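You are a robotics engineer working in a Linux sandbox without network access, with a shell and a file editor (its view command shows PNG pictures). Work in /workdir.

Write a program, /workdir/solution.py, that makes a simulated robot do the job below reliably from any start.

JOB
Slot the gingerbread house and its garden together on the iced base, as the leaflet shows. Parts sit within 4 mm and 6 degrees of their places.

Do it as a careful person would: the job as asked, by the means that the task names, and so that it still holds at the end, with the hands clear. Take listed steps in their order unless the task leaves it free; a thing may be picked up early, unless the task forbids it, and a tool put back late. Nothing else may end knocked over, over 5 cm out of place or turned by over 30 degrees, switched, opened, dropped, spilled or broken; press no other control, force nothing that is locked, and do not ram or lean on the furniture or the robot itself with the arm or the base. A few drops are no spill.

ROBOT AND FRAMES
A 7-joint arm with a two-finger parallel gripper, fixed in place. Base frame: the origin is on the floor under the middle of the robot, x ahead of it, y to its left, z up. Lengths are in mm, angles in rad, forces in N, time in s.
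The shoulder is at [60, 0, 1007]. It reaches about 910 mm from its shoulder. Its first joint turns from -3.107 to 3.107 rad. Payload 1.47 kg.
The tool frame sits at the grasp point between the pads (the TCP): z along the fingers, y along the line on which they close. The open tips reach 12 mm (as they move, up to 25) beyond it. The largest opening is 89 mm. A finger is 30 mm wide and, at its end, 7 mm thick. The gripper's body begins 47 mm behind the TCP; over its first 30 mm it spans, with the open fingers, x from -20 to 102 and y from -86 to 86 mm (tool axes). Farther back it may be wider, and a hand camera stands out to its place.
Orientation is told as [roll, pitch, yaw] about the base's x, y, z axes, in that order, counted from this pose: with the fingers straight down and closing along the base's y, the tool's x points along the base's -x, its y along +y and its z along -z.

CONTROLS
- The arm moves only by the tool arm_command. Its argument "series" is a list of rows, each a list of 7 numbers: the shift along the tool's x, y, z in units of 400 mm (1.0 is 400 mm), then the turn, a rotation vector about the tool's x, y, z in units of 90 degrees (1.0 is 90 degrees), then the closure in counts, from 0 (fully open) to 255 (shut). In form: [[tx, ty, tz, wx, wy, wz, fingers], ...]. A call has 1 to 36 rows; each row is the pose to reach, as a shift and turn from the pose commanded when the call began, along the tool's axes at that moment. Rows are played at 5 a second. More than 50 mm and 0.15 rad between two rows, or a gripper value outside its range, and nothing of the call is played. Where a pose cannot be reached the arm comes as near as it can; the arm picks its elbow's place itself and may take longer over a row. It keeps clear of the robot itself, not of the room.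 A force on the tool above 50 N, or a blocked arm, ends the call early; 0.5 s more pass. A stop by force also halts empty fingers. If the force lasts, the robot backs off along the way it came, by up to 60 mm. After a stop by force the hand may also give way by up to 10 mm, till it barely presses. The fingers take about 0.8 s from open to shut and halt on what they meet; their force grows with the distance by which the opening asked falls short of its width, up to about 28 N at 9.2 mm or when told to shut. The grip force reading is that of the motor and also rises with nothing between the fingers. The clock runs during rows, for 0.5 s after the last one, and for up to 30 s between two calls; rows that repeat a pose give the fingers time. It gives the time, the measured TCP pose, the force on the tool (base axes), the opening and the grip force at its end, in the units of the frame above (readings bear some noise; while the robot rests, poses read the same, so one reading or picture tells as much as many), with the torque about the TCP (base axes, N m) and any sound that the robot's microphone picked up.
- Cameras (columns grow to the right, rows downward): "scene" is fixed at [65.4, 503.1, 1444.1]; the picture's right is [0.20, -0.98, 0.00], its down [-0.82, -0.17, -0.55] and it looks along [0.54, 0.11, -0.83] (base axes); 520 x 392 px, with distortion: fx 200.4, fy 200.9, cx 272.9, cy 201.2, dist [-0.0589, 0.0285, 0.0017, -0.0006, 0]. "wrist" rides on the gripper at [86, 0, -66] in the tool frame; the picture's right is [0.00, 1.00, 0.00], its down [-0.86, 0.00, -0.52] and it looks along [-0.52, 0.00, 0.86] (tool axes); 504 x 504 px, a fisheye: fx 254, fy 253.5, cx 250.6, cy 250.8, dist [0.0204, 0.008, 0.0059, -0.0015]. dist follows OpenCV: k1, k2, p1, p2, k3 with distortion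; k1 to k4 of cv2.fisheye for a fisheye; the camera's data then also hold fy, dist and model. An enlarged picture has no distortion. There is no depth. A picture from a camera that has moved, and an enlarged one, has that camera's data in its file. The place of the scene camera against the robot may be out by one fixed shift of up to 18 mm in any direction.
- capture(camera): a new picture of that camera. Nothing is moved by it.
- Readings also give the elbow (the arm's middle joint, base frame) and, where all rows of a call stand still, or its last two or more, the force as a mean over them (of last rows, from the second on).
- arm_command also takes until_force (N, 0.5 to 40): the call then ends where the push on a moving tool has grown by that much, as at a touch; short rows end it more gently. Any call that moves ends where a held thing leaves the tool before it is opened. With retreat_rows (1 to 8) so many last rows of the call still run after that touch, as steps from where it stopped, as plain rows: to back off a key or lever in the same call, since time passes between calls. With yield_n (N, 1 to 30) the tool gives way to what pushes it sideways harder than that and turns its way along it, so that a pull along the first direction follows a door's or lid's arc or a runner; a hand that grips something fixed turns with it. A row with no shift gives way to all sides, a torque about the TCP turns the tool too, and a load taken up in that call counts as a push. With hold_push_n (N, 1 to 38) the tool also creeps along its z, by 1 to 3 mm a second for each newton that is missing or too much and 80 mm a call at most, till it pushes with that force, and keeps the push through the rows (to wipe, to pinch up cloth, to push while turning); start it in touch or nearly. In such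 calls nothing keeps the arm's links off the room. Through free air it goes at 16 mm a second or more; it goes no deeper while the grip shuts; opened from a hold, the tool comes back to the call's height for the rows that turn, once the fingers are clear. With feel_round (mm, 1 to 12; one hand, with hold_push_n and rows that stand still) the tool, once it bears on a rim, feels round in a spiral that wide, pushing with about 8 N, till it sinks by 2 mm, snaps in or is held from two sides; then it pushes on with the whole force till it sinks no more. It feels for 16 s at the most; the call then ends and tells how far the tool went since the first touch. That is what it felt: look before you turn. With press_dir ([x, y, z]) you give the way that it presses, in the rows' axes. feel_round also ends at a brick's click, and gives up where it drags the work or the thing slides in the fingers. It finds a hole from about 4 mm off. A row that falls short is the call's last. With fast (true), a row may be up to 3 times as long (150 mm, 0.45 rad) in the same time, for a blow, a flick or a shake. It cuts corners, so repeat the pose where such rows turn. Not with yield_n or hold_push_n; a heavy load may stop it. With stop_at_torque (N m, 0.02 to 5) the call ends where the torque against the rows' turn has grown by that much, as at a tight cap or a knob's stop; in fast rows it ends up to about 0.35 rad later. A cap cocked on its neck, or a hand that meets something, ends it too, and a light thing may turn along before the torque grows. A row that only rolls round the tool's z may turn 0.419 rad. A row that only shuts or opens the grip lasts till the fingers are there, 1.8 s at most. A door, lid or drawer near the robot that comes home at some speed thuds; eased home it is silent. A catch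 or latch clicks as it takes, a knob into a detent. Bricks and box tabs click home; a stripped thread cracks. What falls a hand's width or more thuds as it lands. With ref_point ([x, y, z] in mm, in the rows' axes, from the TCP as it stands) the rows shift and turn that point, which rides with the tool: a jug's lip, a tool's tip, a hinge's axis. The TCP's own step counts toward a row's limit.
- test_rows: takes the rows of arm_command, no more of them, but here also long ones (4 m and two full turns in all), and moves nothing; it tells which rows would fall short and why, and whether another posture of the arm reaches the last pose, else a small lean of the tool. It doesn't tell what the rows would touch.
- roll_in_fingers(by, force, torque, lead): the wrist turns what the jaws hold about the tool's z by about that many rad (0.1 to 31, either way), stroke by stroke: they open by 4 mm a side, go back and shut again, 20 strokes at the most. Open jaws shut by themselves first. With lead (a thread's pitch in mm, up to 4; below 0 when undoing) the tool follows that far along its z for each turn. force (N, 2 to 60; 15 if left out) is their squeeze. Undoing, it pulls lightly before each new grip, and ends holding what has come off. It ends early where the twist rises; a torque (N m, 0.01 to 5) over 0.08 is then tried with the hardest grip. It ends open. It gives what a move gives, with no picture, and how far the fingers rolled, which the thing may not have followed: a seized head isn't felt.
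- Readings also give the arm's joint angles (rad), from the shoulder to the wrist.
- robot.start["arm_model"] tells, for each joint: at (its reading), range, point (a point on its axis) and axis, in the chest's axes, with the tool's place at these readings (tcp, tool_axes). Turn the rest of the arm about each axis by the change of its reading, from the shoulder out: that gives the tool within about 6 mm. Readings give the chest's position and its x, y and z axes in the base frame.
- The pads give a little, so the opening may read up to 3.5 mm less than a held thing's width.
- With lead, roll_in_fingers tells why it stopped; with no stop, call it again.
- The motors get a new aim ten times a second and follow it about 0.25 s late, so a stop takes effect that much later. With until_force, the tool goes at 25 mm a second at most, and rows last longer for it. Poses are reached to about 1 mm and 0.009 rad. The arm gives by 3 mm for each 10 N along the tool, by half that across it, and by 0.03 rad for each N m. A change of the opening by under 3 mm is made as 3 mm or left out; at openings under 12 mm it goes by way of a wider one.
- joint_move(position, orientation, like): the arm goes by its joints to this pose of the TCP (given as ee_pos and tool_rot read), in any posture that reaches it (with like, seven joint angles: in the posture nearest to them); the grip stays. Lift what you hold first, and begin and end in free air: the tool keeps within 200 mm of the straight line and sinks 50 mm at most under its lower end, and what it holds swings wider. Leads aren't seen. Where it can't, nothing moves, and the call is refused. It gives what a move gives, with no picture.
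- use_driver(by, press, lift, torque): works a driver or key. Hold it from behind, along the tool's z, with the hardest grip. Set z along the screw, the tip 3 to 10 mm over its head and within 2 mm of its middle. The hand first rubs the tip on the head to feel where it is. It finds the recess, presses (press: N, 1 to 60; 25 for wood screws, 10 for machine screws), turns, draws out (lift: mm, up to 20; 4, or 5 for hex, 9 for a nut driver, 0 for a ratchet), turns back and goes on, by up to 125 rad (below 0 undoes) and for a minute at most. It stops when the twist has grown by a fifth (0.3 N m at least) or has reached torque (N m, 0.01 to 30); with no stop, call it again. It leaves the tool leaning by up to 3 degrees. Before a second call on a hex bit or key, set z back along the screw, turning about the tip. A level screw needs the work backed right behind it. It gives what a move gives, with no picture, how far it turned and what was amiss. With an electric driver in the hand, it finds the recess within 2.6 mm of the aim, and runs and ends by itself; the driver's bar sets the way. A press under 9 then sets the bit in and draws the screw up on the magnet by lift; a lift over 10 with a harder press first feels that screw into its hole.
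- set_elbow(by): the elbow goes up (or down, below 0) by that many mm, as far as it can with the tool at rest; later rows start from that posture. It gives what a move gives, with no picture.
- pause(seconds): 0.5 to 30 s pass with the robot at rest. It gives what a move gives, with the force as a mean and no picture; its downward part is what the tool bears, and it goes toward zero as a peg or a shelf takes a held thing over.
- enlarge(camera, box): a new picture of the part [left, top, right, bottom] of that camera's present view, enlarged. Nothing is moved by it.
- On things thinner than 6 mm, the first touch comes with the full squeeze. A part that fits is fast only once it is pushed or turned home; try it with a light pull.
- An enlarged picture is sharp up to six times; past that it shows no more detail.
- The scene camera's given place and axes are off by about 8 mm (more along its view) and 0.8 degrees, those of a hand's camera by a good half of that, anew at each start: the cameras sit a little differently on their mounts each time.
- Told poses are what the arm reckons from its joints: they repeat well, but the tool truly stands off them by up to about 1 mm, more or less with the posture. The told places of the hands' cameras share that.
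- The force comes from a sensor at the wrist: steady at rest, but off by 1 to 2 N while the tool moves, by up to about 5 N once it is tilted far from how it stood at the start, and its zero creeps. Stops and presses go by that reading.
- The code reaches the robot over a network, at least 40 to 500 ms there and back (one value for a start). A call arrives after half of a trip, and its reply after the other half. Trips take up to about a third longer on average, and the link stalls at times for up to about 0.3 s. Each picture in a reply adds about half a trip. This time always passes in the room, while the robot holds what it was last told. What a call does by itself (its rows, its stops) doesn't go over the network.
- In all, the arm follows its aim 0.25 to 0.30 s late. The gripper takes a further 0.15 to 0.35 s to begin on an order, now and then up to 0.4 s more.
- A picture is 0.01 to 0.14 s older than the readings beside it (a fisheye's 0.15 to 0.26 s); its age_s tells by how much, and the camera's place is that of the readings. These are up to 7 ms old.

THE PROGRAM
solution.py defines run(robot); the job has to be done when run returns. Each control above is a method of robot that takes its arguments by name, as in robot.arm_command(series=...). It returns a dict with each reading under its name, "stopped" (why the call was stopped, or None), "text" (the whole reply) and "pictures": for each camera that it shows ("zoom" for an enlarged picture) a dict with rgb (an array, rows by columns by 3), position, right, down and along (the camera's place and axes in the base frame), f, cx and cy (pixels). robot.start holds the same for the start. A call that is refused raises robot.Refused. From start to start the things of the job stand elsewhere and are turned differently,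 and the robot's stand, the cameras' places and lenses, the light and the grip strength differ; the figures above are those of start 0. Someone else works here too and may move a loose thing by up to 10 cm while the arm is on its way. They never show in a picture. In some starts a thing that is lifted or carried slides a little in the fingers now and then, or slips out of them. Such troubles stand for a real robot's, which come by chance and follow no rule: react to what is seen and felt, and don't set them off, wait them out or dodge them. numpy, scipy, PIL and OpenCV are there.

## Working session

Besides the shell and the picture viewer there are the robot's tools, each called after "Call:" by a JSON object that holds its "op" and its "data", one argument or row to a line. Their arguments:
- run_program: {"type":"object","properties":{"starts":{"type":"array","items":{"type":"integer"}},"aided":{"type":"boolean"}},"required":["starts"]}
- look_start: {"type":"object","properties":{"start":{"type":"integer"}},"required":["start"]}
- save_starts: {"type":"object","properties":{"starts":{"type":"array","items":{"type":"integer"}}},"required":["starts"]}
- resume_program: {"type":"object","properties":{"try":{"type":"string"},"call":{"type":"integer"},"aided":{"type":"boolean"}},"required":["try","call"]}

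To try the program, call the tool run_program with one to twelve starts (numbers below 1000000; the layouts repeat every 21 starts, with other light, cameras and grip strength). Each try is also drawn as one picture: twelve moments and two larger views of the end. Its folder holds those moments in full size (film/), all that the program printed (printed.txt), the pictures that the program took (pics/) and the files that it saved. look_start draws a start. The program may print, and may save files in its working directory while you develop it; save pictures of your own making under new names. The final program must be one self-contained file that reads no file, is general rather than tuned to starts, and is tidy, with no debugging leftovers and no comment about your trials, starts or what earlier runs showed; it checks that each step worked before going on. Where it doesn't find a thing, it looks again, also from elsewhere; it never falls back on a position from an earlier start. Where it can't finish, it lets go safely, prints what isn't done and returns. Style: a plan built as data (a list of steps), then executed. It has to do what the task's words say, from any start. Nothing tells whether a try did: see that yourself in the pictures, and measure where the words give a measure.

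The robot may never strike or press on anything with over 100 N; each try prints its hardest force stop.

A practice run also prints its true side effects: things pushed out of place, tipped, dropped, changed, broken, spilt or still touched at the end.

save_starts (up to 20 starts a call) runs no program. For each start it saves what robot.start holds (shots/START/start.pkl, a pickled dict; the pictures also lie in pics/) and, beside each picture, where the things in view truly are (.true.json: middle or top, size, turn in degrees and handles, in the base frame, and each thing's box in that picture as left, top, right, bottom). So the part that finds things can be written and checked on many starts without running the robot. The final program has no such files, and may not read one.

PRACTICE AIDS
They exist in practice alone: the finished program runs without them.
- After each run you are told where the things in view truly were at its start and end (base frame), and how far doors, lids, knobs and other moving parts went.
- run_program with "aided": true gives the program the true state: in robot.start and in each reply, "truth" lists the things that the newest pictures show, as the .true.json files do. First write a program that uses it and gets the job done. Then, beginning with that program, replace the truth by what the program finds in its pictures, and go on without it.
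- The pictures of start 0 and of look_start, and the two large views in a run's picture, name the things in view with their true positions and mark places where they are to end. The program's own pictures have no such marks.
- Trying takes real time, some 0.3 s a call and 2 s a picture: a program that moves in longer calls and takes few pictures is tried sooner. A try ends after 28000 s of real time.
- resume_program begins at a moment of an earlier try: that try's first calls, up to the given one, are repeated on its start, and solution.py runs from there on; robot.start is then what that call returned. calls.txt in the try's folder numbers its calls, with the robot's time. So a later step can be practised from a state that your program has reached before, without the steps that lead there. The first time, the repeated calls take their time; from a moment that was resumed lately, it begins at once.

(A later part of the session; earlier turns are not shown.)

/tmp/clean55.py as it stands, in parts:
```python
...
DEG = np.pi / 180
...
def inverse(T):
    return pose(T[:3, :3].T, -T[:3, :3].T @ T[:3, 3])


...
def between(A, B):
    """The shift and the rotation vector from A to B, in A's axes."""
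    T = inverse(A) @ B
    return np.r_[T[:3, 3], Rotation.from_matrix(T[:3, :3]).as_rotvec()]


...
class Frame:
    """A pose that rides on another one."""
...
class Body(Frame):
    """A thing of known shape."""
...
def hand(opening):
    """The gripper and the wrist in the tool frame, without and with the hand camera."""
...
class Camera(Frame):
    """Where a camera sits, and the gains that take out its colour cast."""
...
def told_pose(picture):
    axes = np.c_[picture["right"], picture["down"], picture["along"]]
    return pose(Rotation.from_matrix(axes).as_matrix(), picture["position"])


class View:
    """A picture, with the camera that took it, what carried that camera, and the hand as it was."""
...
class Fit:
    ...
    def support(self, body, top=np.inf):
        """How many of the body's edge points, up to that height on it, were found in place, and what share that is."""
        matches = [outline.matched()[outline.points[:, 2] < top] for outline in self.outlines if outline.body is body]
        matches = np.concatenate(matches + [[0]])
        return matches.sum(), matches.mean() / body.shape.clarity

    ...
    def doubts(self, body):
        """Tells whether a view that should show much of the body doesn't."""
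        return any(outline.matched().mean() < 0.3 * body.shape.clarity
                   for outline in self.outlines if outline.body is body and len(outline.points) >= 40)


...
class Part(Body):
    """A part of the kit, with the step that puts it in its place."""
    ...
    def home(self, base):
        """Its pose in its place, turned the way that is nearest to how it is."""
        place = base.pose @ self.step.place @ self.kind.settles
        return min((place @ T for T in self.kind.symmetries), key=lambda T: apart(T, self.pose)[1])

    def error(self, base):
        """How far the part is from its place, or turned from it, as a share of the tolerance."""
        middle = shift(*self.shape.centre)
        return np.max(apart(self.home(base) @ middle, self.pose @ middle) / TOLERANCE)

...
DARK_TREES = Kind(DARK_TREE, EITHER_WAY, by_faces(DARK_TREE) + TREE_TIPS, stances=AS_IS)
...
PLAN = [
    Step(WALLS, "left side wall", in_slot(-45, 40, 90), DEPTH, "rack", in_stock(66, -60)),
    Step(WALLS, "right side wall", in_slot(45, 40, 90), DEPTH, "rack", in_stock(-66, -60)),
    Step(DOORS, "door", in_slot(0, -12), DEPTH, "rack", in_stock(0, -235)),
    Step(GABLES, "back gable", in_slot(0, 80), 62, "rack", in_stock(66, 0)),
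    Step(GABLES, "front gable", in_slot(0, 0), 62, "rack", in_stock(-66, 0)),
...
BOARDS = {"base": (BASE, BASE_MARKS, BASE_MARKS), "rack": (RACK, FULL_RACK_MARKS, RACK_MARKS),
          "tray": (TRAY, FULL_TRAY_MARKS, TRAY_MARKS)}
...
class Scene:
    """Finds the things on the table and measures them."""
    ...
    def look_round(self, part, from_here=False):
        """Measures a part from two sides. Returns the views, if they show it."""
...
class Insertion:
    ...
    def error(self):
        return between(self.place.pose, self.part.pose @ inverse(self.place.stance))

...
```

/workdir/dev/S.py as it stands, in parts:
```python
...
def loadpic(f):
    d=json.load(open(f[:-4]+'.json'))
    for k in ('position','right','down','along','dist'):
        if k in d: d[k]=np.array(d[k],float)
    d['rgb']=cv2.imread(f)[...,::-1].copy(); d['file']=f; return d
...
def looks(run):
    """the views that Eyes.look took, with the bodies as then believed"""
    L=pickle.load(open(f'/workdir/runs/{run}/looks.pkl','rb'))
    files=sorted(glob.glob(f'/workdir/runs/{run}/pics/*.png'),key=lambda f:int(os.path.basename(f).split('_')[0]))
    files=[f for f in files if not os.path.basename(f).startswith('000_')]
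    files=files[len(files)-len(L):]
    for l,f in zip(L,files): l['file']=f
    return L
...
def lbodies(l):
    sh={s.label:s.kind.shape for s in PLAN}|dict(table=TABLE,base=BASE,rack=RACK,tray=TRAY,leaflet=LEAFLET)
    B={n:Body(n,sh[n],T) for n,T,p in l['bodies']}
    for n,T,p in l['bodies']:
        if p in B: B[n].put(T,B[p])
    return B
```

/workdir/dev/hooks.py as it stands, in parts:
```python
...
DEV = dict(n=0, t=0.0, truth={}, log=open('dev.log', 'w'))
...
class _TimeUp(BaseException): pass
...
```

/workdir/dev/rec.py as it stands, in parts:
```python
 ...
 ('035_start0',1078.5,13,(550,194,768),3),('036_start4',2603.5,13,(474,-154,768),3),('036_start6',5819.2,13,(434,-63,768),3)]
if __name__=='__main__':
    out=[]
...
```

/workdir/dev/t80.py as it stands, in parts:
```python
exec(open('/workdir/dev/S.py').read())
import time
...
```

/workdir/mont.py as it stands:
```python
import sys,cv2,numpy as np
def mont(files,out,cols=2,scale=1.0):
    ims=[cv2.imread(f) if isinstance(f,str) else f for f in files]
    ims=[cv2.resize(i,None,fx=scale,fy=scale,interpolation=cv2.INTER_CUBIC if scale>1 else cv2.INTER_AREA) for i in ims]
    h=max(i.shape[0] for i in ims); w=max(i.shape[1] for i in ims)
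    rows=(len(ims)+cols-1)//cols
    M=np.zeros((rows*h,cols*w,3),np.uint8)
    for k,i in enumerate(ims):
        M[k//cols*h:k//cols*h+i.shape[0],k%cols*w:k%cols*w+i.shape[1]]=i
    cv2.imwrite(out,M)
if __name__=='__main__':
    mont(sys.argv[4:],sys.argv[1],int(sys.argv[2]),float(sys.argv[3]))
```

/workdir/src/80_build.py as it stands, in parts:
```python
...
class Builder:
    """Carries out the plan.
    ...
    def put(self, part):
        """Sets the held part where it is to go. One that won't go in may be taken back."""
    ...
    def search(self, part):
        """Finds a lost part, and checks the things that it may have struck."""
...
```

View /workdir/v/a.png

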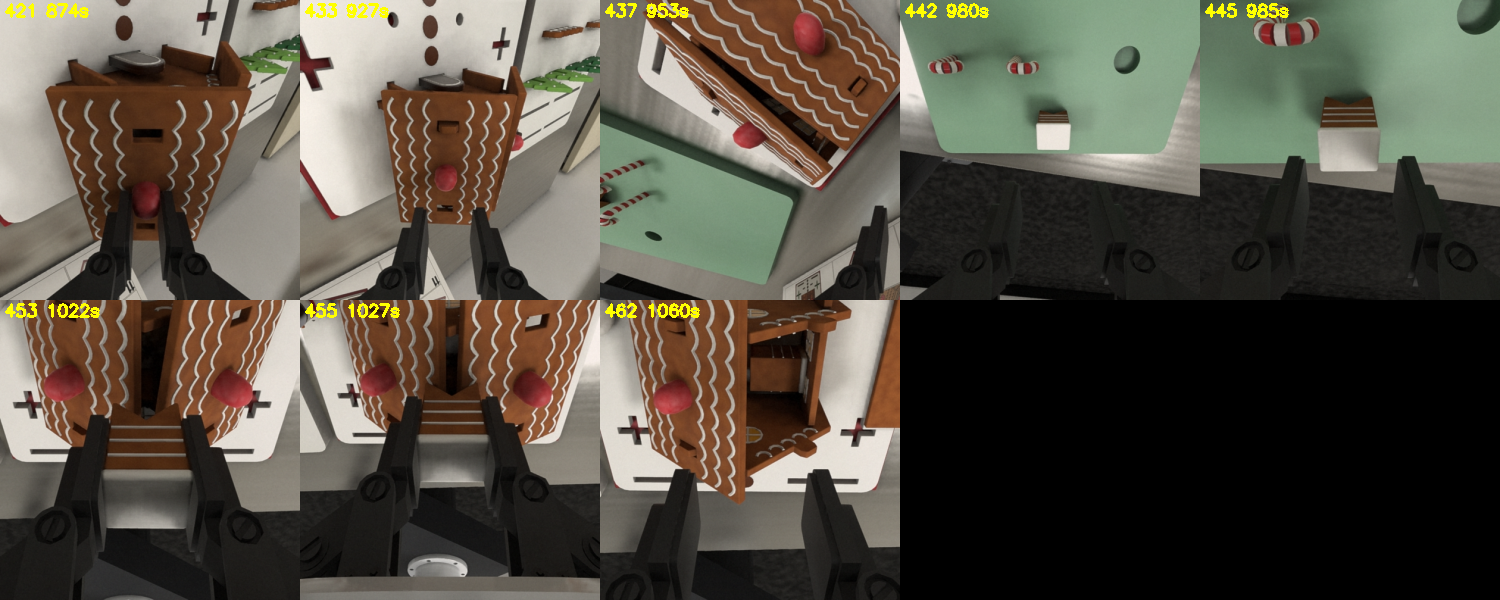

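View /workdir/v/b.png

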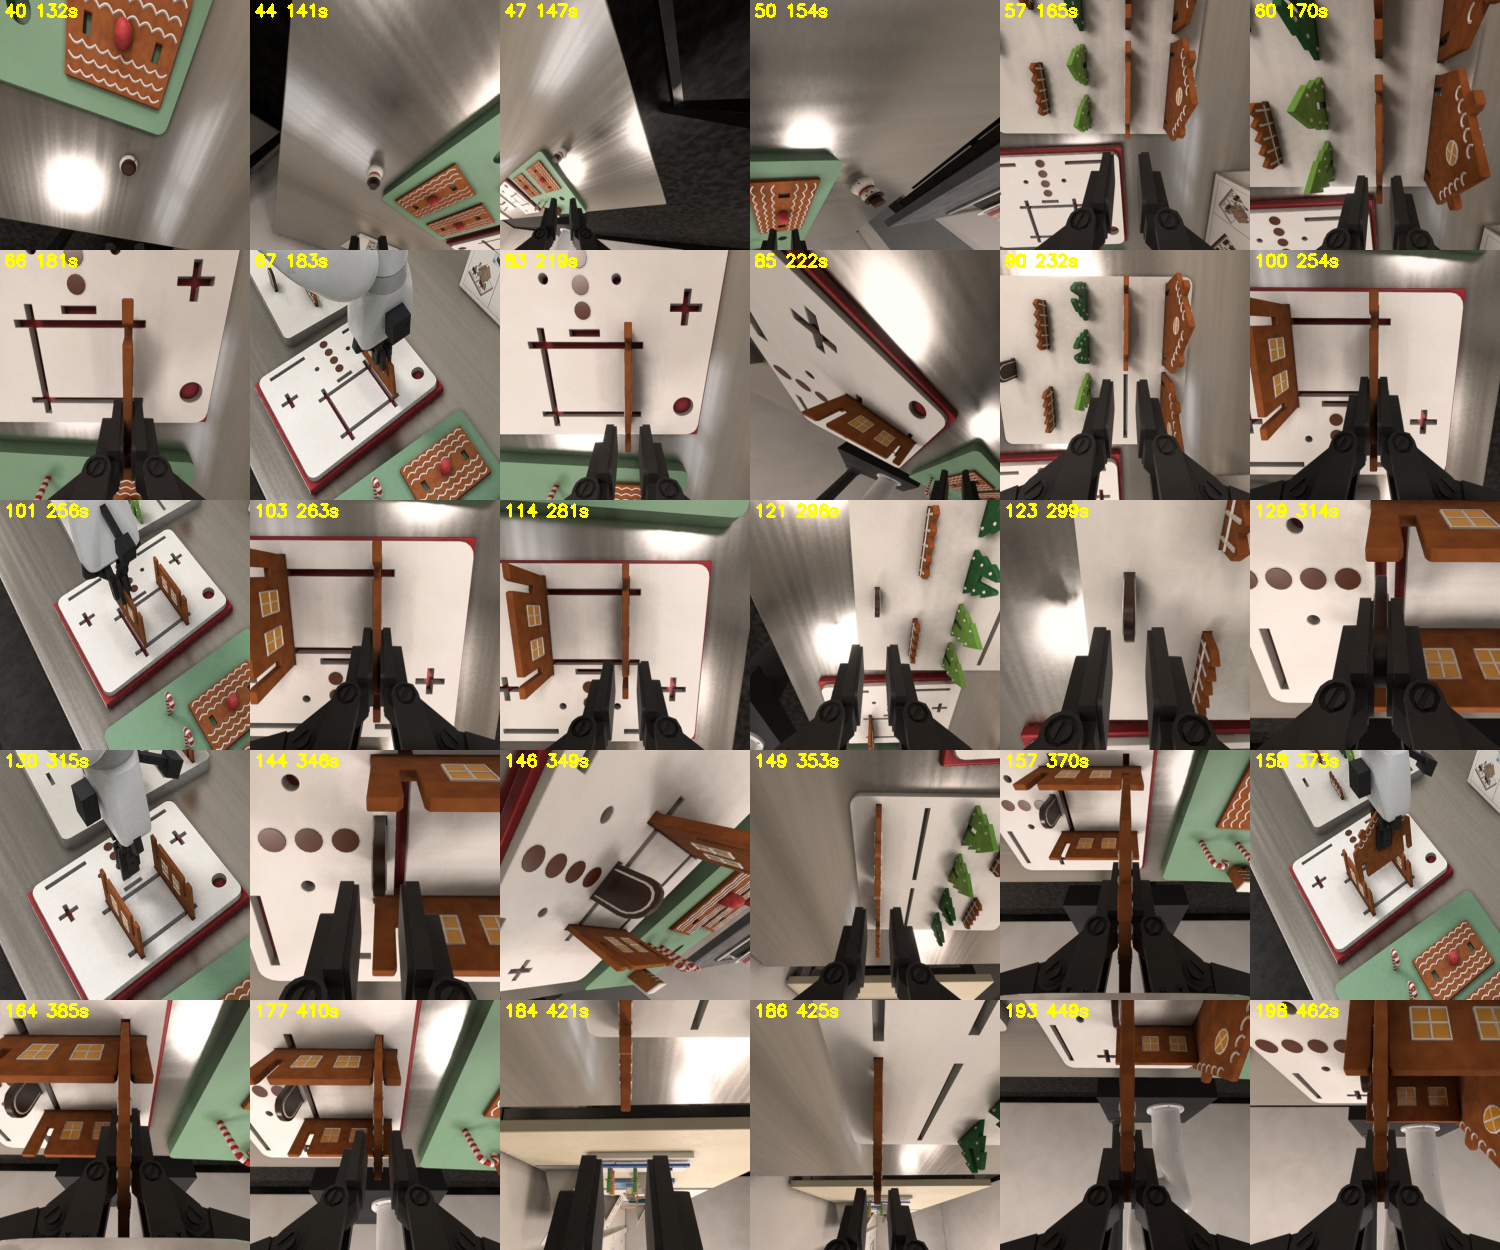

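```bash
cd /workdir && cat > dev/x81.py <<'E'

DEV['limit'] = 1150
_adv81 = Builder.advance
def _adv81b(self, part):
    if part.kind is DARK_TREES: raise _TimeUp()
    _adv81(self, part)
Builder.advance = _adv81b
E
./build.sh dev/hooks.py dev/x81.py; sed -n '/def roof_panel/,/^$/p;/def gable/,/^$/p' src/20_shapes.py; grep -nE "^(SLOPE|TAB|THICK|DEPTH)|SLOPE,|TAB," src/*.py | head; sed -n '/^class Fit/,/^def /p' src/40_fit.py
```

```text
src/20_shapes.py:8:THICK = 6.0
src/20_shapes.py:9:TAB = 13.0
src/20_shapes.py:12:DEPTH = 9.0
src/20_shapes.py:14:SLOPE = 40 * DEG
src/20_shapes.py:101:TABLE = Shape(prism(PLAIN, rectangle(3000, 3000), -40, 0, spacing=3000))
src/45_search.py:5:TABLE_HEIGHT = 740.0
src/60_plan.py:173:GABLE_TABS = makeshift(by_edges(TAB, [39.1], [83.4], 40) + by_edges(TAB, [-39.1], [83.4], -40))
class Fit:
    """Moves the free frames till the bodies' outlines lie on the edges in the views.

    An edge has no say in a shift that hardly moves it, such as a shift along a plate seen edge on.
    """

    FAINT, GROWTH = 0.12, 0.15

    def __init__(self, views, bodies, free, scenery, reach, priors=None):
        self.free, self.before = free, {frame: frame.local for frame in free}
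        self.priors = self.before | (priors or {})
        self.outlines = []
        reaches = [reach * 0.55 ** k for k in range(8) if reach * 0.55 ** k > 0.8] + [0.7, 0.7]
        for k, reach in enumerate(reaches):
            if k % 2 == 0:
                growths = {(outline.view, outline.body): outline.growth for outline in self.outlines}
                outlines = [Outline(*pair, scenery, growths.get(pair, 0)) for pair in product(views, bodies)]
                self.outlines = [outline for outline in outlines if len(outline.points) > 3]
            for outline in self.outlines:
                outline.search(reach)
            for tolerance in (0.6, 0.3, 0.2, 0.15):
                self.improve(reach * tolerance)

    def improve(self, tolerance):
        frames, growths = list(self.free), [outline.growth for outline in self.outlines]
        stiffness = np.concatenate([self.free[frame] for frame in frames] + [[self.GROWTH] * len(growths)]) ** -2
        information = np.diag(stiffness)
        pull = stiffness * np.concatenate([between(self.priors[frame], frame.local) for frame in frames] + [growths])
        for outline, which in zip(self.outlines, np.eye(len(growths))):
            points, misses, slopes = outline.misses()
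            rates = np.zeros((len(points), len(frames), 6))
            for k, frame in enumerate(frames):
                view = outline.view
                sign = outline.body.rides_on(frame) - (view.carrier.rides_on(frame) or frame is view.camera)
                if sign:
                    T = view.pose if frame is view.camera else frame.pose
                    own = slopes @ T[:3, :3]
                    own *= np.abs(unit(own)) > self.FAINT
                    rates[:, k] = sign * np.c_[own, np.cross(carry(inverse(T), points), own)]
            rates = np.c_[rates.reshape(len(points), -1), np.outer(outline.scales, which)]
            weights = outline.weights / (1 + (misses / (0.3 + tolerance * outline.scales)) ** 2) ** 2
            weights = weights / (0.7 + 0.2 * outline.scales) ** 2
            information += rates.T @ (weights[:, None] * rates)
            pull += rates.T @ (weights * misses)
        steps, grown = np.split(np.linalg.solve(information, -pull), [6 * len(frames)])
        for frame, step in zip(frames, steps.reshape(-1, 6)):
            frame.local = frame.local @ twist(step)
        for outline, step in zip(self.outlines, grown):
            outline.growth = np.clip(outline.growth + step, -0.7, 0.4)

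    def undo(self, frames=None):
        for frame in self.free if frames is None else frames:
            frame.local = self.before[frame]

    def support(self, body, top=np.inf):
        """How many of the body's edge points, up to that height on it, were found in place, and what share that is."""
        matches = [outline.matched()[outline.points[:, 2] < top] for outline in self.outlines if outline.body is body]
        matches = np.concatenate(matches + [[0]])
        return matches.sum(), matches.mean() / body.shape.clarity

    def finds(self, body):
        found, share = self.support(body)
        return found >= 15 and share >= 0.4

    def doubts(self, body):
        """Tells whether a view that should show much of the body doesn't."""
        return any(outline.matched().mean() < 0.3 * body.shape.clarity
                   for outline in self.outlines if outline.body is body and len(outline.points) >= 40)
```

Call:
{"op": "run_program", "data": {
  "starts": [174,179],
  "aided": true
}}

```text
start 174: the program ran to its end; ended at 712 s after 319 calls; force stops 0; side effects: none; picture: runs/056_start174/film.png
truly, at the start (base frame, mm): iced house base middle [473.0, 120.0, 750.0], turned 180.0 degrees; gingerbread side wall middle [635.0, 463.0, 780.0], turned -93.0 degrees; gingerbread gable middle [695.0, 460.0, 803.0], turned -93.0 degrees; dark tree half middle [577.0, 500.0, 782.0], turned -93.0 degrees; light tree half middle [570.0, 366.0, 787.0], turned -93.0 degrees; gingerbread fence middle [515.0, 469.0, 767.0], turned -93.0 degrees; gingerbread roof panel middle [519.0, -117.0, 772.0], turned -94.0 degrees; candy cane middle [408.0, -87.0, 782.0], turned -94.0 degrees; gingerbread side wall middle [628.0, 331.0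, 780.0], turned -93.0 degrees; gingerbread gable middle [688.0, 328.0, 803.0], turned -93.0 degrees; dark tree half middle [574.0, 434.0, 782.0], turned -93.0 degrees; light tree half middle [566.0, 300.0, 787.0], turned -93.0 degrees; gingerbread fence middle [508.0, 338.0, 767.0], turned -93.0 degrees; gingerbread roof panel middle [510.0, -245.0, 772.0], turned -94.0 degrees; candy cane middle [404.0, -147.0, 782.0], turned -94.0 degrees; chocolate door middle [457.0, 407.0, 773.0], turned -93.0 degrees
truly, at the end (base frame, mm): iced house base middle [473.0, 120.0, 750.0], turned 180.0 degrees; gingerbread side wall middle [428.0, 81.0, 783.0], turned 90.0 degrees; gingerbread gable middle [473.0, 121.0, 806.0], turned 0.0 degrees; light tree half middle [570.0, 366.0, 787.0], turned -93.0 degrees; gingerbread fence middle [515.0, 469.0, 767.0], turned -93.0 degrees; gingerbread roof panel middle [516.0, 80.0, 840.0], turned 0.0 degrees; candy cane middle [408.0, -87.0, 782.0], turned -94.0 degrees; gingerbread side wall middle [518.0, 80.0, 783.0], turned -90.0 degrees; gingerbread gable middle [472.0, 41.0, 806.0], turned 0.0 degrees; dark tree half middle [573.0, 434.0, 782.0], turned -93.0 degrees; light tree half middle [566.0, 300.0, 787.0], turned -93.0 degrees; gingerbread fence middle [508.0, 338.0, 767.0], turned -93.0 degrees; gingerbread roof panel middle [429.0, 82.0, 840.0], turned 0.0 degrees; candy cane middle [404.0, -147.0, 782.0], turned -94.0 degrees; chocolate door middle [473.0, 133.0, 776.0], turned 180.0 degrees; sugar snowman middle [585.0, 50.0, 781.0], turned 179.0 degrees
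TIME UP

start 179: the program ran to its end; ended at 894 s after 442 calls; force stops 0; side effects: none; picture: runs/056_start179/film.png
truly, at the start (base frame, mm): iced house base middle [453.0, 329.0, 750.0], turned -48.0 degrees; gingerbread side wall middle [262.0, 673.0, 780.0], turned -43.0 degrees; gingerbread gable middle [303.0, 717.0, 803.0], turned -43.0 degrees; dark tree half middle [196.0, 653.0, 782.0], turned -43.0 degrees; light tree half middle [293.0, 561.0, 787.0], turned -43.0 degrees; gingerbread fence middle [179.0, 586.0, 767.0], turned -43.0 degrees; gingerbread roof panel middle [649.0, 157.0, 772.0], turned -34.0 degrees; candy cane middle [567.0, 76.0, 782.0], turned -34.0 degrees; gingerbread side wall middle [358.0, 582.0, 780.0], turned -43.0 degrees; gingerbread gable middle [399.0, 626.0, 803.0], turned -43.0 degrees; dark tree half middle [244.0, 607.0, 782.0], turned -43.0 degrees; light tree half middle [341.0, 516.0, 787.0], turned -43.0 degrees; gingerbread fence middle [275.0, 495.0, 767.0], turned -43.0 degrees; gingerbread roof panel middle [755.0, 84.0, 772.0], turned -34.0 degrees; candy cane middle [616.0, 42.0, 782.0], turned -34.0 degrees; chocolate door middle [190.0, 500.0, 773.0], turned -43.0 degrees
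truly, at the end (base frame, mm): iced house base middle [453.0, 329.0, 750.0], turned -48.0 degrees; gingerbread side wall middle [513.0, 323.0, 783.0], turned 42.0 degrees; gingerbread gable middle [453.0, 329.0, 806.0], turned 133.0 degrees; dark tree half middle [189.0, 624.0, 782.0], turned -44.0 degrees; light tree half middle [285.0, 531.0, 787.0], turned -44.0 degrees; gingerbread fence middle [172.0, 557.0, 767.0], turned -44.0 degrees; gingerbread roof panel middle [453.0, 388.0, 840.0], turned -47.0 degrees; candy cane middle [567.0, 76.0, 782.0], turned -34.0 degrees; gingerbread side wall middle [453.0, 389.0, 783.0], turned 42.0 degrees; gingerbread gable middle [512.0, 383.0, 806.0], turned -47.0 degrees; dark tree half middle [236.0, 578.0, 782.0], turned -44.0 degrees; light tree half middle [333.0, 486.0, 787.0], turned -43.0 degrees; gingerbread fence middle [267.0, 464.0, 767.0], turned -44.0 degrees; gingerbread roof panel middle [512.0, 324.0, 840.0], turned -47.0 degrees; candy cane middle [616.0, 42.0, 782.0], turned -34.0 degrees; chocolate door middle [445.0, 321.0, 776.0], turned -48.0 degrees
TIME UP
```

```bash
cd /workdir; for s in 174 179; do echo == $s; awk '/MOVE left roof/{f=1} /MOVE chimney/{f=0} f' runs/056_start$s/dev.log | grep -E "MOVE|grip|closed|held|PROBE|examined|TROUBLE" | sed -E 's/np.float64//; s/array//g; s/ +/ /g' | cut -c1-170; done; grep -n "ROOF\b\|ROOF =" src/20_shapes.py; sed -n '/^ROOF/,/^[A-Z]/p;/^GABLE/,/^[A-Z]/p' src/20_shapes.py; sed -n '1,62p' src/20_shapes.py
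```

```text
== 174
 517.8 MOVE left roof panel
 517.8 grip (([ 0., -5., 33.]), ([0., 1., 0.]), 'lean 0 40 cost 8.1', 'w', (18.0), 'to', ([-36., 40., 70.])) 1.9s
 534.4 closed 17.3 F 9.7 joints [-0.11 0.28 -0.14 2.25 0.07 0.6 -0.23]
 537.4 closed 17.3 F 13.5 joints [-0.11 0.28 -0.14 2.26 0.07 0.6 -0.23]
 544.9 held [ 0.8 1.42 28.26 -0.38 0.41 -0.35] IH [-0.4 -0.3 -0. -0.4 -0.5 -0.2] w 17.3 TRUE [-0.3 0.8 1.8] yaw 0.9 tilt 40
 548.8 held [ 0.1 0.06 15.88 -0.08 0.32 -0.12] IH [-0.5 -0.2 -0. -0.6 -0.5 -0.2] w 17.3 TRUE [-0.7 -0. 1.8] yaw 0.5 tilt 40
 564.4 PROBE [0. 0.] at [-0.36 -0.2 -1.45 -0.05 0.09 0.2 ] F [-0.69 -0. 0.2 ] end -0.0
 571.9 examined True [-0.3 0.3 -0.7 0.3 0.3 -0.1] TRUE [-0.8 1.2 1.8] yaw 0.6 tilt 40
 571.9 MOVE right roof panel
 571.9 grip (([ 0., 7., 37.]), ([ 0. , 0.8, -0.6]), 'lean 40 54 cost 19.1', 'w', (18.0), 'to', ([36., 40., 70.])) 0.1s
 587.8 closed 17.3 F 9.8 joints [-0.3 0.96 -0.16 1.13 -0.1 1.72 -0.34]
 590.8 closed 17.3 F 12.0 joints [-0.3 0.96 -0.16 1.13 -0.1 1.72 -0.34]
 599.1 held [-2.05 0. 28.56 -0.34 -0.02 0.1 ] IH [ 1.5 -0.1 0. -0.1 -0. -0.1] w 17.3 TRUE [0.9 2.9 1.6] yaw 0.3 tilt 40
 603.1 held [ 0.73 0.02 15.6 -0.06 -0.26 -0.22] IH [ 1.4 -0. 0. -0.2 -0. -0.1] w 17.3 TRUE [-0. 2.7 1.2] yaw 0.6 tilt 41
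 613.7 PROBE [0. 0.] at [ 0.57 0.04 8.97 0.23 0.35 -0.08] F [ 0.35 -0.2 1.66] end -0.0
 615.6 held [ 0.06 -0. 15.47 0.29 0.35 -0.4 ] IH [ 1.4 -0.1 0. -0.2 0.1 -0.4] w 17.3 TRUE [0.7 3. 1.2] yaw 0.9 tilt 40
 630.9 PROBE [-0.1 -1.2] at [ 0.48 -0.79 -1.03 0.07 -0.07 -0.11] F [ 1.17 -0.3 0.46] end 0.0
 639.0 examined True [ 0.2 1.3 0.4 0.4 -0.4 -0.2] TRUE [0.7 0.4 0.8] yaw 0.7 tilt 40
== 179
 652.2 MOVE left roof panel
 652.2 grip (([ 0., 0., 33.]), ([ 0., -1., 0.]), 'lean 0 40 cost 7.9', 'w', (18.0), 'to', ([-36., 40., 70.])) 2.1s
 675.1 closed 17.2 F 9.6 joints [ 0.41 0.68 -0.18 1.61 0.16 0.86 2.33]
 678.5 closed 16.8 F 13.4 joints [ 0.41 0.68 -0.18 1.61 0.16 0.86 2.33]
 696.0 held [-0.68 -2.91 28.99 -1.71 1.11 -2.93] IH [-2.6 0.4 -0. 0.5 1.9 -3.1] w 16.8 TRUE [-0.5 -0.3 -1.7] yaw 0.3 tilt 40
 699.6 held [ 0.57 -0.77 16.13 -0.81 0.48 0.16] IH [-2.9 0.3 -0. 1.2 2.6 -3. ] w 16.8 TRUE [-0.5 0.1 -1.9] yaw -0.7 tilt 41
 712.6 PROBE [0. 0.] at [ 0.43 -0.02 6.2 -0.08 -0.12 0.08] F [ 0.76 -0.12 0.02] end 0.0
 714.6 held [ 0.27 -0.66 15.82 -0.08 -1.02 -0.06] IH [-2.8 0.3 -0. 0.2 2.7 -3.1] w 16.8 TRUE [ 0. -0.3 -1. ] yaw -0.4 tilt 42
 727.3 PROBE [ 0.1 -1.3] at [ 0.27 -0.97 7.01 0.02 0.19 0.01] F [ 0.73 0.17 -0.22] end -0.0
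 729.4 held [ 0.01 -1.22 15.46 -0.62 -0.14 -0.09] IH [-2.8 0.3 -0. -0.1 3.3 -3.1] w 16.8 TRUE [-0.1 0.1 -0.9] yaw -0.3 tilt 41
 741.5 PROBE [0.3 1.3] at [ 0.37 1.5 10.22 -0.1 0.06 -0.08] F [ 0.84 -0.09 1.77] end -0.0
 743.3 held [ 0.03 1.23 15.11 1.4 0.53 -0.3 ] IH [-2.8 0.2 -0. 0.3 1.7 -3.4] w 16.8 TRUE [-0.2 0.1 -1.6] yaw -0.1 tilt 41
 755.0 PROBE [ 0.4 -2.1] at [ 0.35 -2.18 9.8 -0.01 -0.02 -0.08] F [0.05 0.48 2.96] end 0.0
 756.8 held [ 0.05 -1.37 15.4 -0.27 1.68 -0.29] IH [-2.3 0.2 -0. 1.9 2. -3.7] w 16.8 TRUE [-0.9 -0.7 -0.2] yaw -0.1 tilt 40
 770.8 PROBE [0.3 0.6] at [ 0.8 0.3 0.66 0.3 0.1 -0.14] F [1.21 0.25 0.03] end -0.0
 786.0 examined True [ 0. 0.6 -0.7 -0.4 -0.8 -0.1] TRUE [ 1.1 -0.5 0.7] yaw -0.2 tilt 40
 786.0 MOVE right roof panel
 786.0 grip (([ 0., 6., 34.]), ([ 0. , -1. , -0.2]), 'lean 10 41 cost 8.5', 'w', (18.0), 'to', ([36., 40., 70.])) 0.1s
 801.5 closed 17.2 F 9.6 joints [ 0.12 0.93 -0.04 1.18 0.21 0.93 2.15]
 804.4 closed 16.8 F 12.8 joints [ 0.12 0.93 -0.04 1.18 0.21 0.93 2.15]
 810.2 held [-1.24 -0.47 28.78 0.01 0.73 -0.27] IH [ 0.1 0.6 0. 0.7 0.1 -0.3] w 16.8 TRUE [-0.6 -1.3 0.1] yaw -0.1 tilt 40
 814.1 held [-0.04 0.07 16.1 0.14 0.77 -0.16] IH [-0.1 0.3 0. 1.2 0. -0.3] w 16.8 TRUE [-0.7 -0.9 0.5] yaw -0.2 tilt 40
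 828.9 PROBE [0. 0.] at [ 0.23 -0.14 -0.51 -0.11 -0.07 -0. ] F [-0.35 0.52 1.15] end 0.0
 845.5 examined True [-0.3 -0.5 -0.3 -0.4 0.4 0.4] TRUE [-0.4 -0.4 0.6] yaw 0.0 tilt 40
87:ROOF = Shape(prism(BROWN, rectangle(90, 124), 0, THICK, [rectangle(16, 8.4, 0, y) for y in (-40, 40)]),
GABLE = plate(BROWN, [(40, 0), (41.4, 3), (41.4, 32), (48.6, 32), (48.6, 3), (50, 0), (60, 0), (60, 58), (40.2, 74.6),
                      (45.3, 80.6), (46, 83.9), (38.3, 90.3), (35, 89.2), (30.2, 83), (0, 108.3)])
FENCE = plate(BROWN, [(33.8, 0), (35, 1.2), (35, 29.6), (28, 36.4), (21, 29.5), (14, 36.4), (7, 29.5), (0, 36.4)])
ROOF = Shape(prism(BROWN, rectangle(90, 124), 0, THICK, [rectangle(16, 8.4, 0, y) for y in (-40, 40)]),
             lathe(RED, [(9, 6), (9, 16), (7.5, 20.5), (4.5, 23), (0.5, 24)]))
CHIMNEY = Shape(prism(BROWN, mirrored([(0, 11.5), (14.8, 0), (14.8, 38)]), -13, 13, frame=UPRIGHT),
# ---------------------------------------------------------------------------------------------
# The kit, and the hand
# ---------------------------------------------------------------------------------------------

BROWN, CHOCOLATE, DARK_GREEN, LIGHT_GREEN, RED, WHITE, MINT, ORANGE, PINK, INK, PLAIN = range(11)
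BLACK = CHOCOLATE

THICK = 6.0
TAB = 13.0
PLAY = 1.2
BOARD = 20.0
DEPTH = 9.0
STOCK_DEPTH = 11.0
SLOPE = 40 * DEG
UPRIGHT = turn(X, np.pi / 2)
SIDEWAYS = pose(np.c_[Y, Z, X])


def plate(colour, half):
    """A flat part that stands on the origin, along x."""
    return Shape(prism(colour, mirrored(half), -THICK / 2, THICK / 2, frame=UPRIGHT))


def slot(length, x, y):
    return rectangle(length + 1.6, THICK + PLAY, x, y)


def slot_across(length, x, y):
    return rectangle(THICK + PLAY, length + 1.6, x, y)


def iced_base():
    holes = [slot(30, 0, -12), circle(12.25, -112, 70), slot(120, 0, 0), slot(120, 0, 80)]
    for side in (-1, 1):
        holes += [slot_across(112, 45 * side, 40), slot(70, 78 * side, -94), circle(4.5, 34 * side, -58),
                  slot(30, 102 * side, -35), slot_across(30, 102 * side, -35)]
    return Shape(prism(WHITE, rectangle(268, 218, corner=15), -DEPTH, 0, holes, spacing=2, rims_only=True),
                 prism(PLAIN, rectangle(280, 230), -BOARD - 1, -DEPTH, spacing=5),
                 *(prism(BROWN, circle(8, 0, -32 - 21 * k), -0.5, 0.3) for k in range(4)))


def parts_rack():
    holes = [slot(30, 0, -235)] + [slot(length, side * x, y) for side in (-1, 1) for length, x, y in (
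        (120, 66, 0), (112, 66, -60), (30, 34, -120), (30, 100, -120), (70, 66, -180))]
    outline = rectangle(272, 300, 0, -115, 12)
    return Shape(prism(WHITE, outline, -STOCK_DEPTH, 0, holes, spacing=3, rims_only=True),
                 prism(PLAIN, outline, -BOARD, -STOCK_DEPTH, spacing=8))


def chocolate_door():
    def arch(radius, foot):
        return np.r_[[(radius, foot)], circle(radius, 0, 34, 9, 0, np.pi), [(-radius, foot)]]

    outline, icing = np.r_[[(13.8, 0)], arch(15, 1.2), [(-13.8, 0)]], np.r_[arch(11.8, 11), arch(10.2, 11)[::-1]]
    return Shape(prism(CHOCOLATE, outline, -THICK / 2, THICK / 2, frame=UPRIGHT),
                 *(prism(WHITE, icing, y, y + 0.5, frame=UPRIGHT) for y in (-3.1, 2.6)), gloss=0.3, clarity=0.8)


def candy_cane():
    shaft = [(3.7, z) for z in np.linspace(0, 52, 14)]
    solids = [lathe(PLAIN, shaft[::13], sides=16)]
    solids += [lathe(RED, shaft[k:k + 2], sides=16, spacing=1.1) for k in range(1, 13, 2)]
```

```bash
cd /workdir && python3 - <<'E'
import glob,re,numpy as np
rows=[]
for d in sorted(glob.glob('runs/0[45]*_start*/dev.log')):
    cur=None
    for l in open(d):
        m=re.match(r'\s*([\d.]+) MOVE (.*)',l)
        if m: cur=m[2] if 'roof' in m[2] else None; P=[]; H=[]; lean=''
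        if not cur: continue
        if ' grip (' in l: lean=re.search(r'lean (\d+ \d+)',l)[1]
        if 'closed' in l: P=[];H=[]
        if 'PROBE' in l: P.append([float(x) for x in re.search(r'at \[(.*?)\]',l)[1].split()])
        if ' held ' in l: H.append([float(x) for x in re.search(r'IH \[(.*?)\]',l)[1].split()])
        if 'examined' in l and P:
            v=[float(x) for x in re.search(r'\[(.*?)\]',l)[1].split()]
            rows.append((d[5:-8].replace('_start',' '),cur[0],lean,len(P),P[-1][2],H[-1],v)); P=[]
print(len(rows),'attempts',np.bincount([r[3] for r in rows]))
V=np.array([r[6] for r in rows if abs(r[6][0])<20]); print('examined mean',V.mean(0).round(2),'sd',V.std(0).round(2)); print('level',np.percentile([r[4] for r in rows],[0,5,25,50,75,95,100]).round(1))
for r in rows:
    if r[3]>2 or r[4]>2 or abs(np.array(r[6])).max()>2.2: print(*r)
E
```

```text
Traceback (most recent call last):
  File "<stdin>", line 12, in <module>
TypeError: 'NoneType' object is not subscriptable
```

```bash
cd /workdir && cat > dev/roofstats.py <<'E'
import glob,re,sys,numpy as np
rows=[]
for d in sorted(glob.glob('runs/%s_start*/dev.log'%(sys.argv[1] if len(sys.argv)>1 else '0[45]*'))):
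    cur=None
    for l in open(d):
        m=re.match(r'\s*([\d.]+) MOVE (.*)',l)
        if m: cur=m[2] if 'roof' in m[2] else None; P=[]; H=[]; lean=''
        if not cur: continue
        if ' grip (' in l and re.search(r'lean (\d+ \d+)',l): lean=re.search(r'lean (\d+ \d+)',l)[1]
        if 'closed' in l: P=[];H=[]
        if 'PROBE' in l: P.append([float(x) for x in re.search(r'at \[(.*?)\]',l)[1].split()]+[float(re.search(r'F \[(.*?)\]',l)[1].split()[2])])
        if ' held ' in l and 'IH' in l: H.append([float(x) for x in re.search(r'IH \[(.*?)\]',l)[1].split()])
        if 'examined' in l and P:
            v=[float(x) for x in re.search(r'\[(.*?)\]',l)[1].split()]
            rows.append((d[5:-8].replace('_start',' '),cur[0],lean,len(P),[(round(p[2],1),round(p[6],1)) for p in P][-5:],H[-1][3:],v)); P=[]
print(len(rows),'attempts',np.bincount([r[3] for r in rows]))
V=np.array([r[6] for r in rows if abs(r[6][0])<20]); print('examined mean',V.mean(0).round(2),'sd',V.std(0).round(2)); print('level',np.percentile([r[4][-1][0] for r in rows],[0,5,25,50,75,95,100]).round(1))
for r in rows:
    if r[3]>2 or r[4][-1][0]>1.5 or abs(np.array(r[6])).max()>2.0: print(*r)
E
python3 dev/roofstats.py; sed -n '/^def looks/,$p' dev/S.py; awk '$1>=419 && $1<=437' runs/055_start179/calls.txt | tr '\n' ';'; echo; awk '$1>=335 && $1<=366' runs/055_start174/calls.txt | tr '\n' ';'
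```

```text
138 attempts [  0 114  13   5   1   1   3   0   0   0   0   0   0   0   0   0   0   1]
examined mean [-0.13  2.5  -1.12 -0.24 -0.06  0.65] sd [ 1.1  27.53  8.59  2.73  2.84  7.22]
level [-2.4 -1.4 -1.  -0.5  0.5  5.2  9. ]
040 65 r 0 40 1 [(3.9, -0.0)] [1.7, -0.3, -0.4] [-0.1, -0.1, -0.3, -0.1, 0.7, 0.3]
040 66 l 0 40 1 [(5.4, 0.1)] [0.5, -0.3, -0.3] [-0.1, -0.2, -0.6, 0.5, 0.3, -0.2]
040 69 l 0 40 1 [(4.5, 0.7)] [0.4, 1.1, 0.6] [3.5, -0.9, 4.4, -6.7, 1.4, 5.6]
040 69 r 40 10 6 [(9.1, 1.4), (8.1, 2.3), (5.3, 1.7), (8.5, 3.8), (5.0, -0.1)] [-0.9, -2.2, -1.3] [-12.0, 322.3, -100.7, -30.4, -31.9, 84.3]
040 69 r 40 54 1 [(3.8, -0.1)] [-0.9, 0.9, -1.1] [0.0, 0.0, -0.0, 0.0, 0.0, -0.0]
040 69 r 8 10 3 [(8.8, 2.0), (8.2, 2.1), (5.8, 0.6)] [1.0, 5.5, 0.4] [0.0, 0.0, -0.0, -0.0, 0.0, 0.0]
040 70 l 0 40 6 [(14.3, 1.7), (14.2, 1.9), (9.1, 3.8), (13.1, 3.4), (4.1, 0.3)] [4.0, -3.9, -6.4] [207.1, -14.0, -266.1, -3.2, 39.9, -8.8]
040 70 l 0 40 2 [(12.4, 1.9), (5.5, 0.3)] [0.8, 0.4, 2.1] [-0.6, -0.9, 1.5, -3.8, -3.5, 0.2]
040 72 l 30 20 1 [(9.0, 2.5)] [-0.6, 0.3, -0.4] [-0.0, 0.0, -0.0, 0.0, 0.0, 0.0]
040 72 l 13 23 2 [(8.3, 1.8), (3.6, 0.9)] [-1.7, -3.8, 1.2] [-0.0, 0.0, -0.0, -0.0, -0.0, 0.0]
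043 15 l 0 40 2 [(6.9, 0.7), (2.5, 0.1)] [-0.5, 2.5, 0.5] [0.3, -0.8, -0.8, 0.3, -1.1, -0.2]
043 17 r 20 44 6 [(7.3, 1.2), (6.4, 0.2), (7.0, 1.0), (6.6, 1.1), (6.2, 1.1)] [2.8, -4.8, 0.3] [340.8, -9.9, 193.4, -0.0, -40.0, 0.4]
045 101 l 0 40 1 [(4.6, 0.5)] [0.8, -0.7, 0.1] [-0.0, 1.0, -0.6, 0.0, -0.8, -0.1]
045 102 l 0 40 1 [(5.2, 0.6)] [1.2, 0.4, -3.1] [-0.2, 0.6, 2.7, 4.7, 0.8, 0.0]
045 102 l 41 40 17 [(9.6, 3.9), (9.3, 4.1), (8.8, 2.5), (8.3, 2.9), (5.6, 0.9)] [-2.7, -1.0, -3.3] [0.3, 0.1, -0.8, 0.2, -0.3, 0.1]
049 131 l 0 40 1 [(3.0, 0.4)] [-0.1, 0.4, 0.4] [-0.3, 0.1, -0.6, -0.2, 0.7, -0.2]
049 134 l 0 40 1 [(2.6, 0.4)] [1.1, -2.8, -1.2] [-0.1, -1.2, -0.4, 0.4, -0.3, 0.1]
049 135 l 50 60 2 [(11.8, 2.3), (5.1, 0.1)] [-2.9, -6.4, 0.6] [0.1, -0.2, -0.6, 0.2, -0.0, 0.2]
049 136 l 0 40 1 [(4.6, 0.1)] [0.2, 0.5, -0.3] [-0.0, -0.2, -1.1, -0.4, 0.6, 0.1]
050 139 r 10 41 1 [(6.0, 0.7)] [-0.2, 0.2, 1.7] [0.2, -0.2, -0.0, -0.4, -0.4, -0.1]
050 142 l 70 75 1 [(4.5, 0.4)] [0.1, -0.2, -0.2] [0.2, 0.3, -0.7, -0.1, -0.0, 0.1]
050 143 r 20 44 1 [(2.4, 1.3)] [-4.3, 1.8, 0.8] [-0.7, 0.5, -0.6, 0.1, 0.0, 0.0]
050 144 r 0 40 4 [(6.8, 0.2), (9.0, 1.5), (8.6, 3.4), (-1.4, 1.5)] [0.5, 5.7, -0.4] [-0.2, 0.3, 0.0, 0.8, 0.8, -0.1]
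051 151 l 0 40 2 [(7.0, 0.4), (3.6, 0.1)] [1.1, 1.7, 2.4] [-0.1, -0.1, -0.8, -0.4, 0.3, 0.1]
051 152 l 0 40 3 [(8.0, 1.8), (12.0, 1.3), (4.7, 0.3)] [-4.4, -3.8, 1.9] [-0.4, 1.5, -0.6, -0.2, 0.7, -0.1]
051 156 l 50 60 3 [(9.4, 3.0), (9.1, 1.6), (3.9, 0.5)] [1.4, 1.8, 0.7] [0.1, -1.1, -0.2, 0.0, 0.0, -0.1]
053 159 r 0 40 3 [(10.9, 4.5), (11.2, 1.4), (0.6, 0.6)] [-0.5, -0.8, 6.7] [-0.4, 0.3, -1.0, -0.1, 1.6, 0.2]
053 160 l 0 40 1 [(1.9, -0.2)] [1.1, 0.1, -0.5] [0.0, 0.1, -0.8, 0.7, 0.6, -0.7]
053 170 r 0 40 3 [(6.3, 0.9), (7.7, 2.0), (-0.6, 0.7)] [-1.9, 0.7, 1.0] [0.7, -0.7, -0.2, -0.0, -1.0, -0.1]
053 171 l 0 40 1 [(2.1, 0.2)] [-0.1, -0.1, 0.4] [0.1, 0.2, -0.4, 0.4, 0.3, -0.3]
056 179 l 0 40 5 [(6.2, 0.0), (7.0, -0.2), (10.2, 1.8), (9.8, 3.0), (0.7, 0.0)] [1.9, 2.0, -3.7] [0.0, 0.6, -0.7, -0.4, -0.8, -0.1]
def looks(run):
    """the views that Eyes.look took, with the bodies as then believed"""
    L=pickle.load(open(f'/workdir/runs/{run}/looks.pkl','rb'))
    files=sorted(glob.glob(f'/workdir/runs/{run}/pics/*.png'),key=lambda f:int(os.path.basename(f).split('_')[0]))
    files=[f for f in files if not os.path.basename(f).startswith('000_')]
    files=files[len(files)-len(L):]
    for l,f in zip(L,files): l['file']=f
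    return L
def lview(l):
    c=Camera(l['camlocal']); c.gains=l['gains']
    return View(loadpic(l['file']),c,Frame(l['carrier']),Body('hand',hand(l['w'])[l['cam']=='scene'],l['hand']))
def lbodies(l):
    sh={s.label:s.kind.shape for s in PLAN}|dict(table=TABLE,base=BASE,rack=RACK,tray=TRAY,leaflet=LEAFLET)
    B={n:Body(n,sh[n],T) for n,T,p in l['bodies']}
    for n,T,p in l['bodies']:
        if p in B: B[n].put(T,B[p])
    return B
419 868.2 s enlarge;420 874.2 s arm_command;421 874.5 s enlarge;422 886.7 s arm_command;423 887.0 s enlarge;424 891.7 s arm_command;425 892.0 s enlarge;426 897.5 s arm_command;427 899.7 s arm_command;428 899.9 s enlarge;429 916.2 s arm_command;430 916.5 s enlarge;431 921.9 s arm_command;432 926.3 s arm_command;433 926.6 s enlarge;434 947.5 s arm_command;435 947.8 s enlarge;436 952.6 s arm_command;437 952.9 s enlarge;
335 785.8 s arm_command;336 786.2 s enlarge;337 790.1 s arm_command;338 790.5 s enlarge;339 796.6 s arm_command;340 798.7 s arm_command;341 799.1 s enlarge;342 803.7 s arm_command;343 805.4 s arm_command;344 805.8 s enlarge;345 809.5 s arm_command;346 809.9 s enlarge;347 812.0 s set_elbow;348 815.8 s arm_command;349 816.2 s enlarge;350 819.1 s arm_command;351 819.5 s enlarge;352 823.7 s arm_command;353 824.0 s enlarge;354 826.0 s arm_command;355 829.6 s arm_command;356 832.1 s arm_command;357 832.5 s enlarge;358 834.5 s arm_command;359 834.9 s enlarge;360 838.3 s arm_command;361 841.0 s arm_command;362 842.5 s arm_command;363 844.0 s arm_command;364 845.5 s arm_command;365 848.8 s arm_command;366 850.5 s arm_command;
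```

```bash
cd /workdir && ls runs/055_start174/pics/*.png | sed 's/.*\///; s/_.*//' | sort -n | awk '$1>=335 && $1<=440' | tr '\n' ' '; echo; cat > dev/t82.py <<'E'
exec(open('/workdir/dev/S.py').read())
def dg(s): return np.r_[s[:3], s[3:]/DEG]
def replay(ref, files, name, openings=28):
    L=looks(ref); done=float([l.split()[0] for l in open(f'/workdir/runs/{ref}/dev.log') if 'DONE '+name in l][0])
    l=[l for l in L if l['t']<=done+.05 and l['cam']=='wrist'][-1]; B=lbodies(l)
    mount=inverse(l['carrier'])@told_pose(loadpic(l['file']))
    sc=Scene.__new__(Scene); sc.table=B['table']; sc.boards={n:B[n] for n in BOARDS}; sc.base=B['base']
    sc.parts=[Part(s,B[s.label].local,B[s.label].parent) for s in PLAN]
    sc.bodies=[sc.table]+list(sc.boards.values())+sc.parts
    part=[p for p in sc.parts if p.name==name][0]; part.put(part.home(sc.base),sc.base)
    cam=Camera(l['camlocal']); cam.gains=l['gains']; pics=[loadpic(f) for f in files] if files else [loadpic(k['file']) for k in L if k['t']<=done+.05][-2:]
    class E:
        cameras={'scene':None}
        def look(s,n,p):
            pic=pics.pop(0); T=told_pose(pic)@inverse(mount); return View(pic,cam,Frame(T),Body('hand',hand(openings)[0],T))
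    class M:
        def vantages(s,p,d,part): yield from d
    sc.eyes,sc.mover=E(),M()
    fit=sc.fit
    def f(*a,**k):
        r=fit(*a,**k); V and print('     ',dg(between(part.home(sc.base),part.pose)).round(1),'%d %.2f'%r.support(part),r.doubts(part)); return r
    sc.fit=f
    r=sc.look_round(part); print(ref,name,bool(r),dg(between(part.home(sc.base),part.pose)).round(1),'error %.2f'%part.error(sc.base)); return part.error(sc.base)
V=True
if __name__=='__main__':
    P=lambda s,*k:[glob.glob(f'/workdir/runs/055_start{s}/pics/{i}_*.png')[0] for i in k]
    replay('056_start179',P(179,433,437),'right roof panel')
    replay('056_start179',None,'right roof panel')
    ks=sorted(int(os.path.basename(f).split('_')[0]) for f in glob.glob('/workdir/runs/055_start174/pics/*.png'))
    for k in (361,432):
        i=ks.index(k); replay('056_start174',P(174,ks[i-1],k),'right roof panel')
E
python3 dev/t82.py
```

```text
337 339 347 349 359 361 364 366 368 370 372 374 377 379 381 383 386 389 391 394 396 399 403 405 413 415 426 428 430 432 434 436 438 440 
      [ 1.7  0.5  2.2  4.   0.4 -2.1] 199 0.55 False
      [ 2.   0.6  1.9  8.5  1.8 -0.5] 195 0.60 False
      [ 0.3 -3.1  4.3 -8.7  3.3 -3.3] 106 0.27 True
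      [ 1.5 -1.6  6.3  4.6  6.4 -1.7] 174 0.46 False
      [-0.7 -1.4  3.   2.9  8.5  1.6] 93 0.27 True
      [ 1.6  0.6  2.3  4.   0.4 -2.1] 200 0.55 False
056_start179 right roof panel True [ 1.7  0.5  2.2  4.   0.4 -2.1] error 0.75
      [-0.3 -0.5 -0.3 -0.4  0.4  0.4] 319 0.83 False
056_start179 right roof panel True [-0.3 -0.5 -0.3 -0.4  0.4  0.4] error 0.13
      [-1.4 -0.6 -3.4 -0.3  0.1  4.9] 82 0.24 True
      [-3.4  1.4  5.6  8.5 -8.1  1.5] 134 0.48 True
      [ -1.2  -3.5   0.1 -10.   -0.9   1.3] 38 0.11 True
      [-4.4  1.   5.8  6.4 -3.7  3.9] 141 0.48 False
      [-2.6  0.   1.1  3.8  0.1  5.7] 104 0.31 True
      [ -3.    0.6   1.1   1.2 -10.3   3.9] 60 0.19 True
056_start174 right roof panel False [ 0.  0. -0.  0. -0.  0.] error 0.00
      [-1.3  1.1  4.2  0.1 -9.4 -4. ] 157 0.39 False
      [-2.4  4.4  2.2  9.1 -5.1 -4.7] 93 0.27 True
      [-4.5 -1.1  3.3 -7.7 -3.2 -6.3] 292 0.72 False
      [-2.7 -0.7  5.8 -7.8 -6.  -5.5] 258 0.63 False
      [-2.4 -0.5  5.5 -8.  -5.7 -2.7] 252 0.61 False
      [ -1.    1.    3.6   0.2 -12.1  -3. ] 131 0.33 True
056_start174 right roof panel True [-4.5 -1.1  3.3 -7.7 -3.2 -6.3] error 1.75
```

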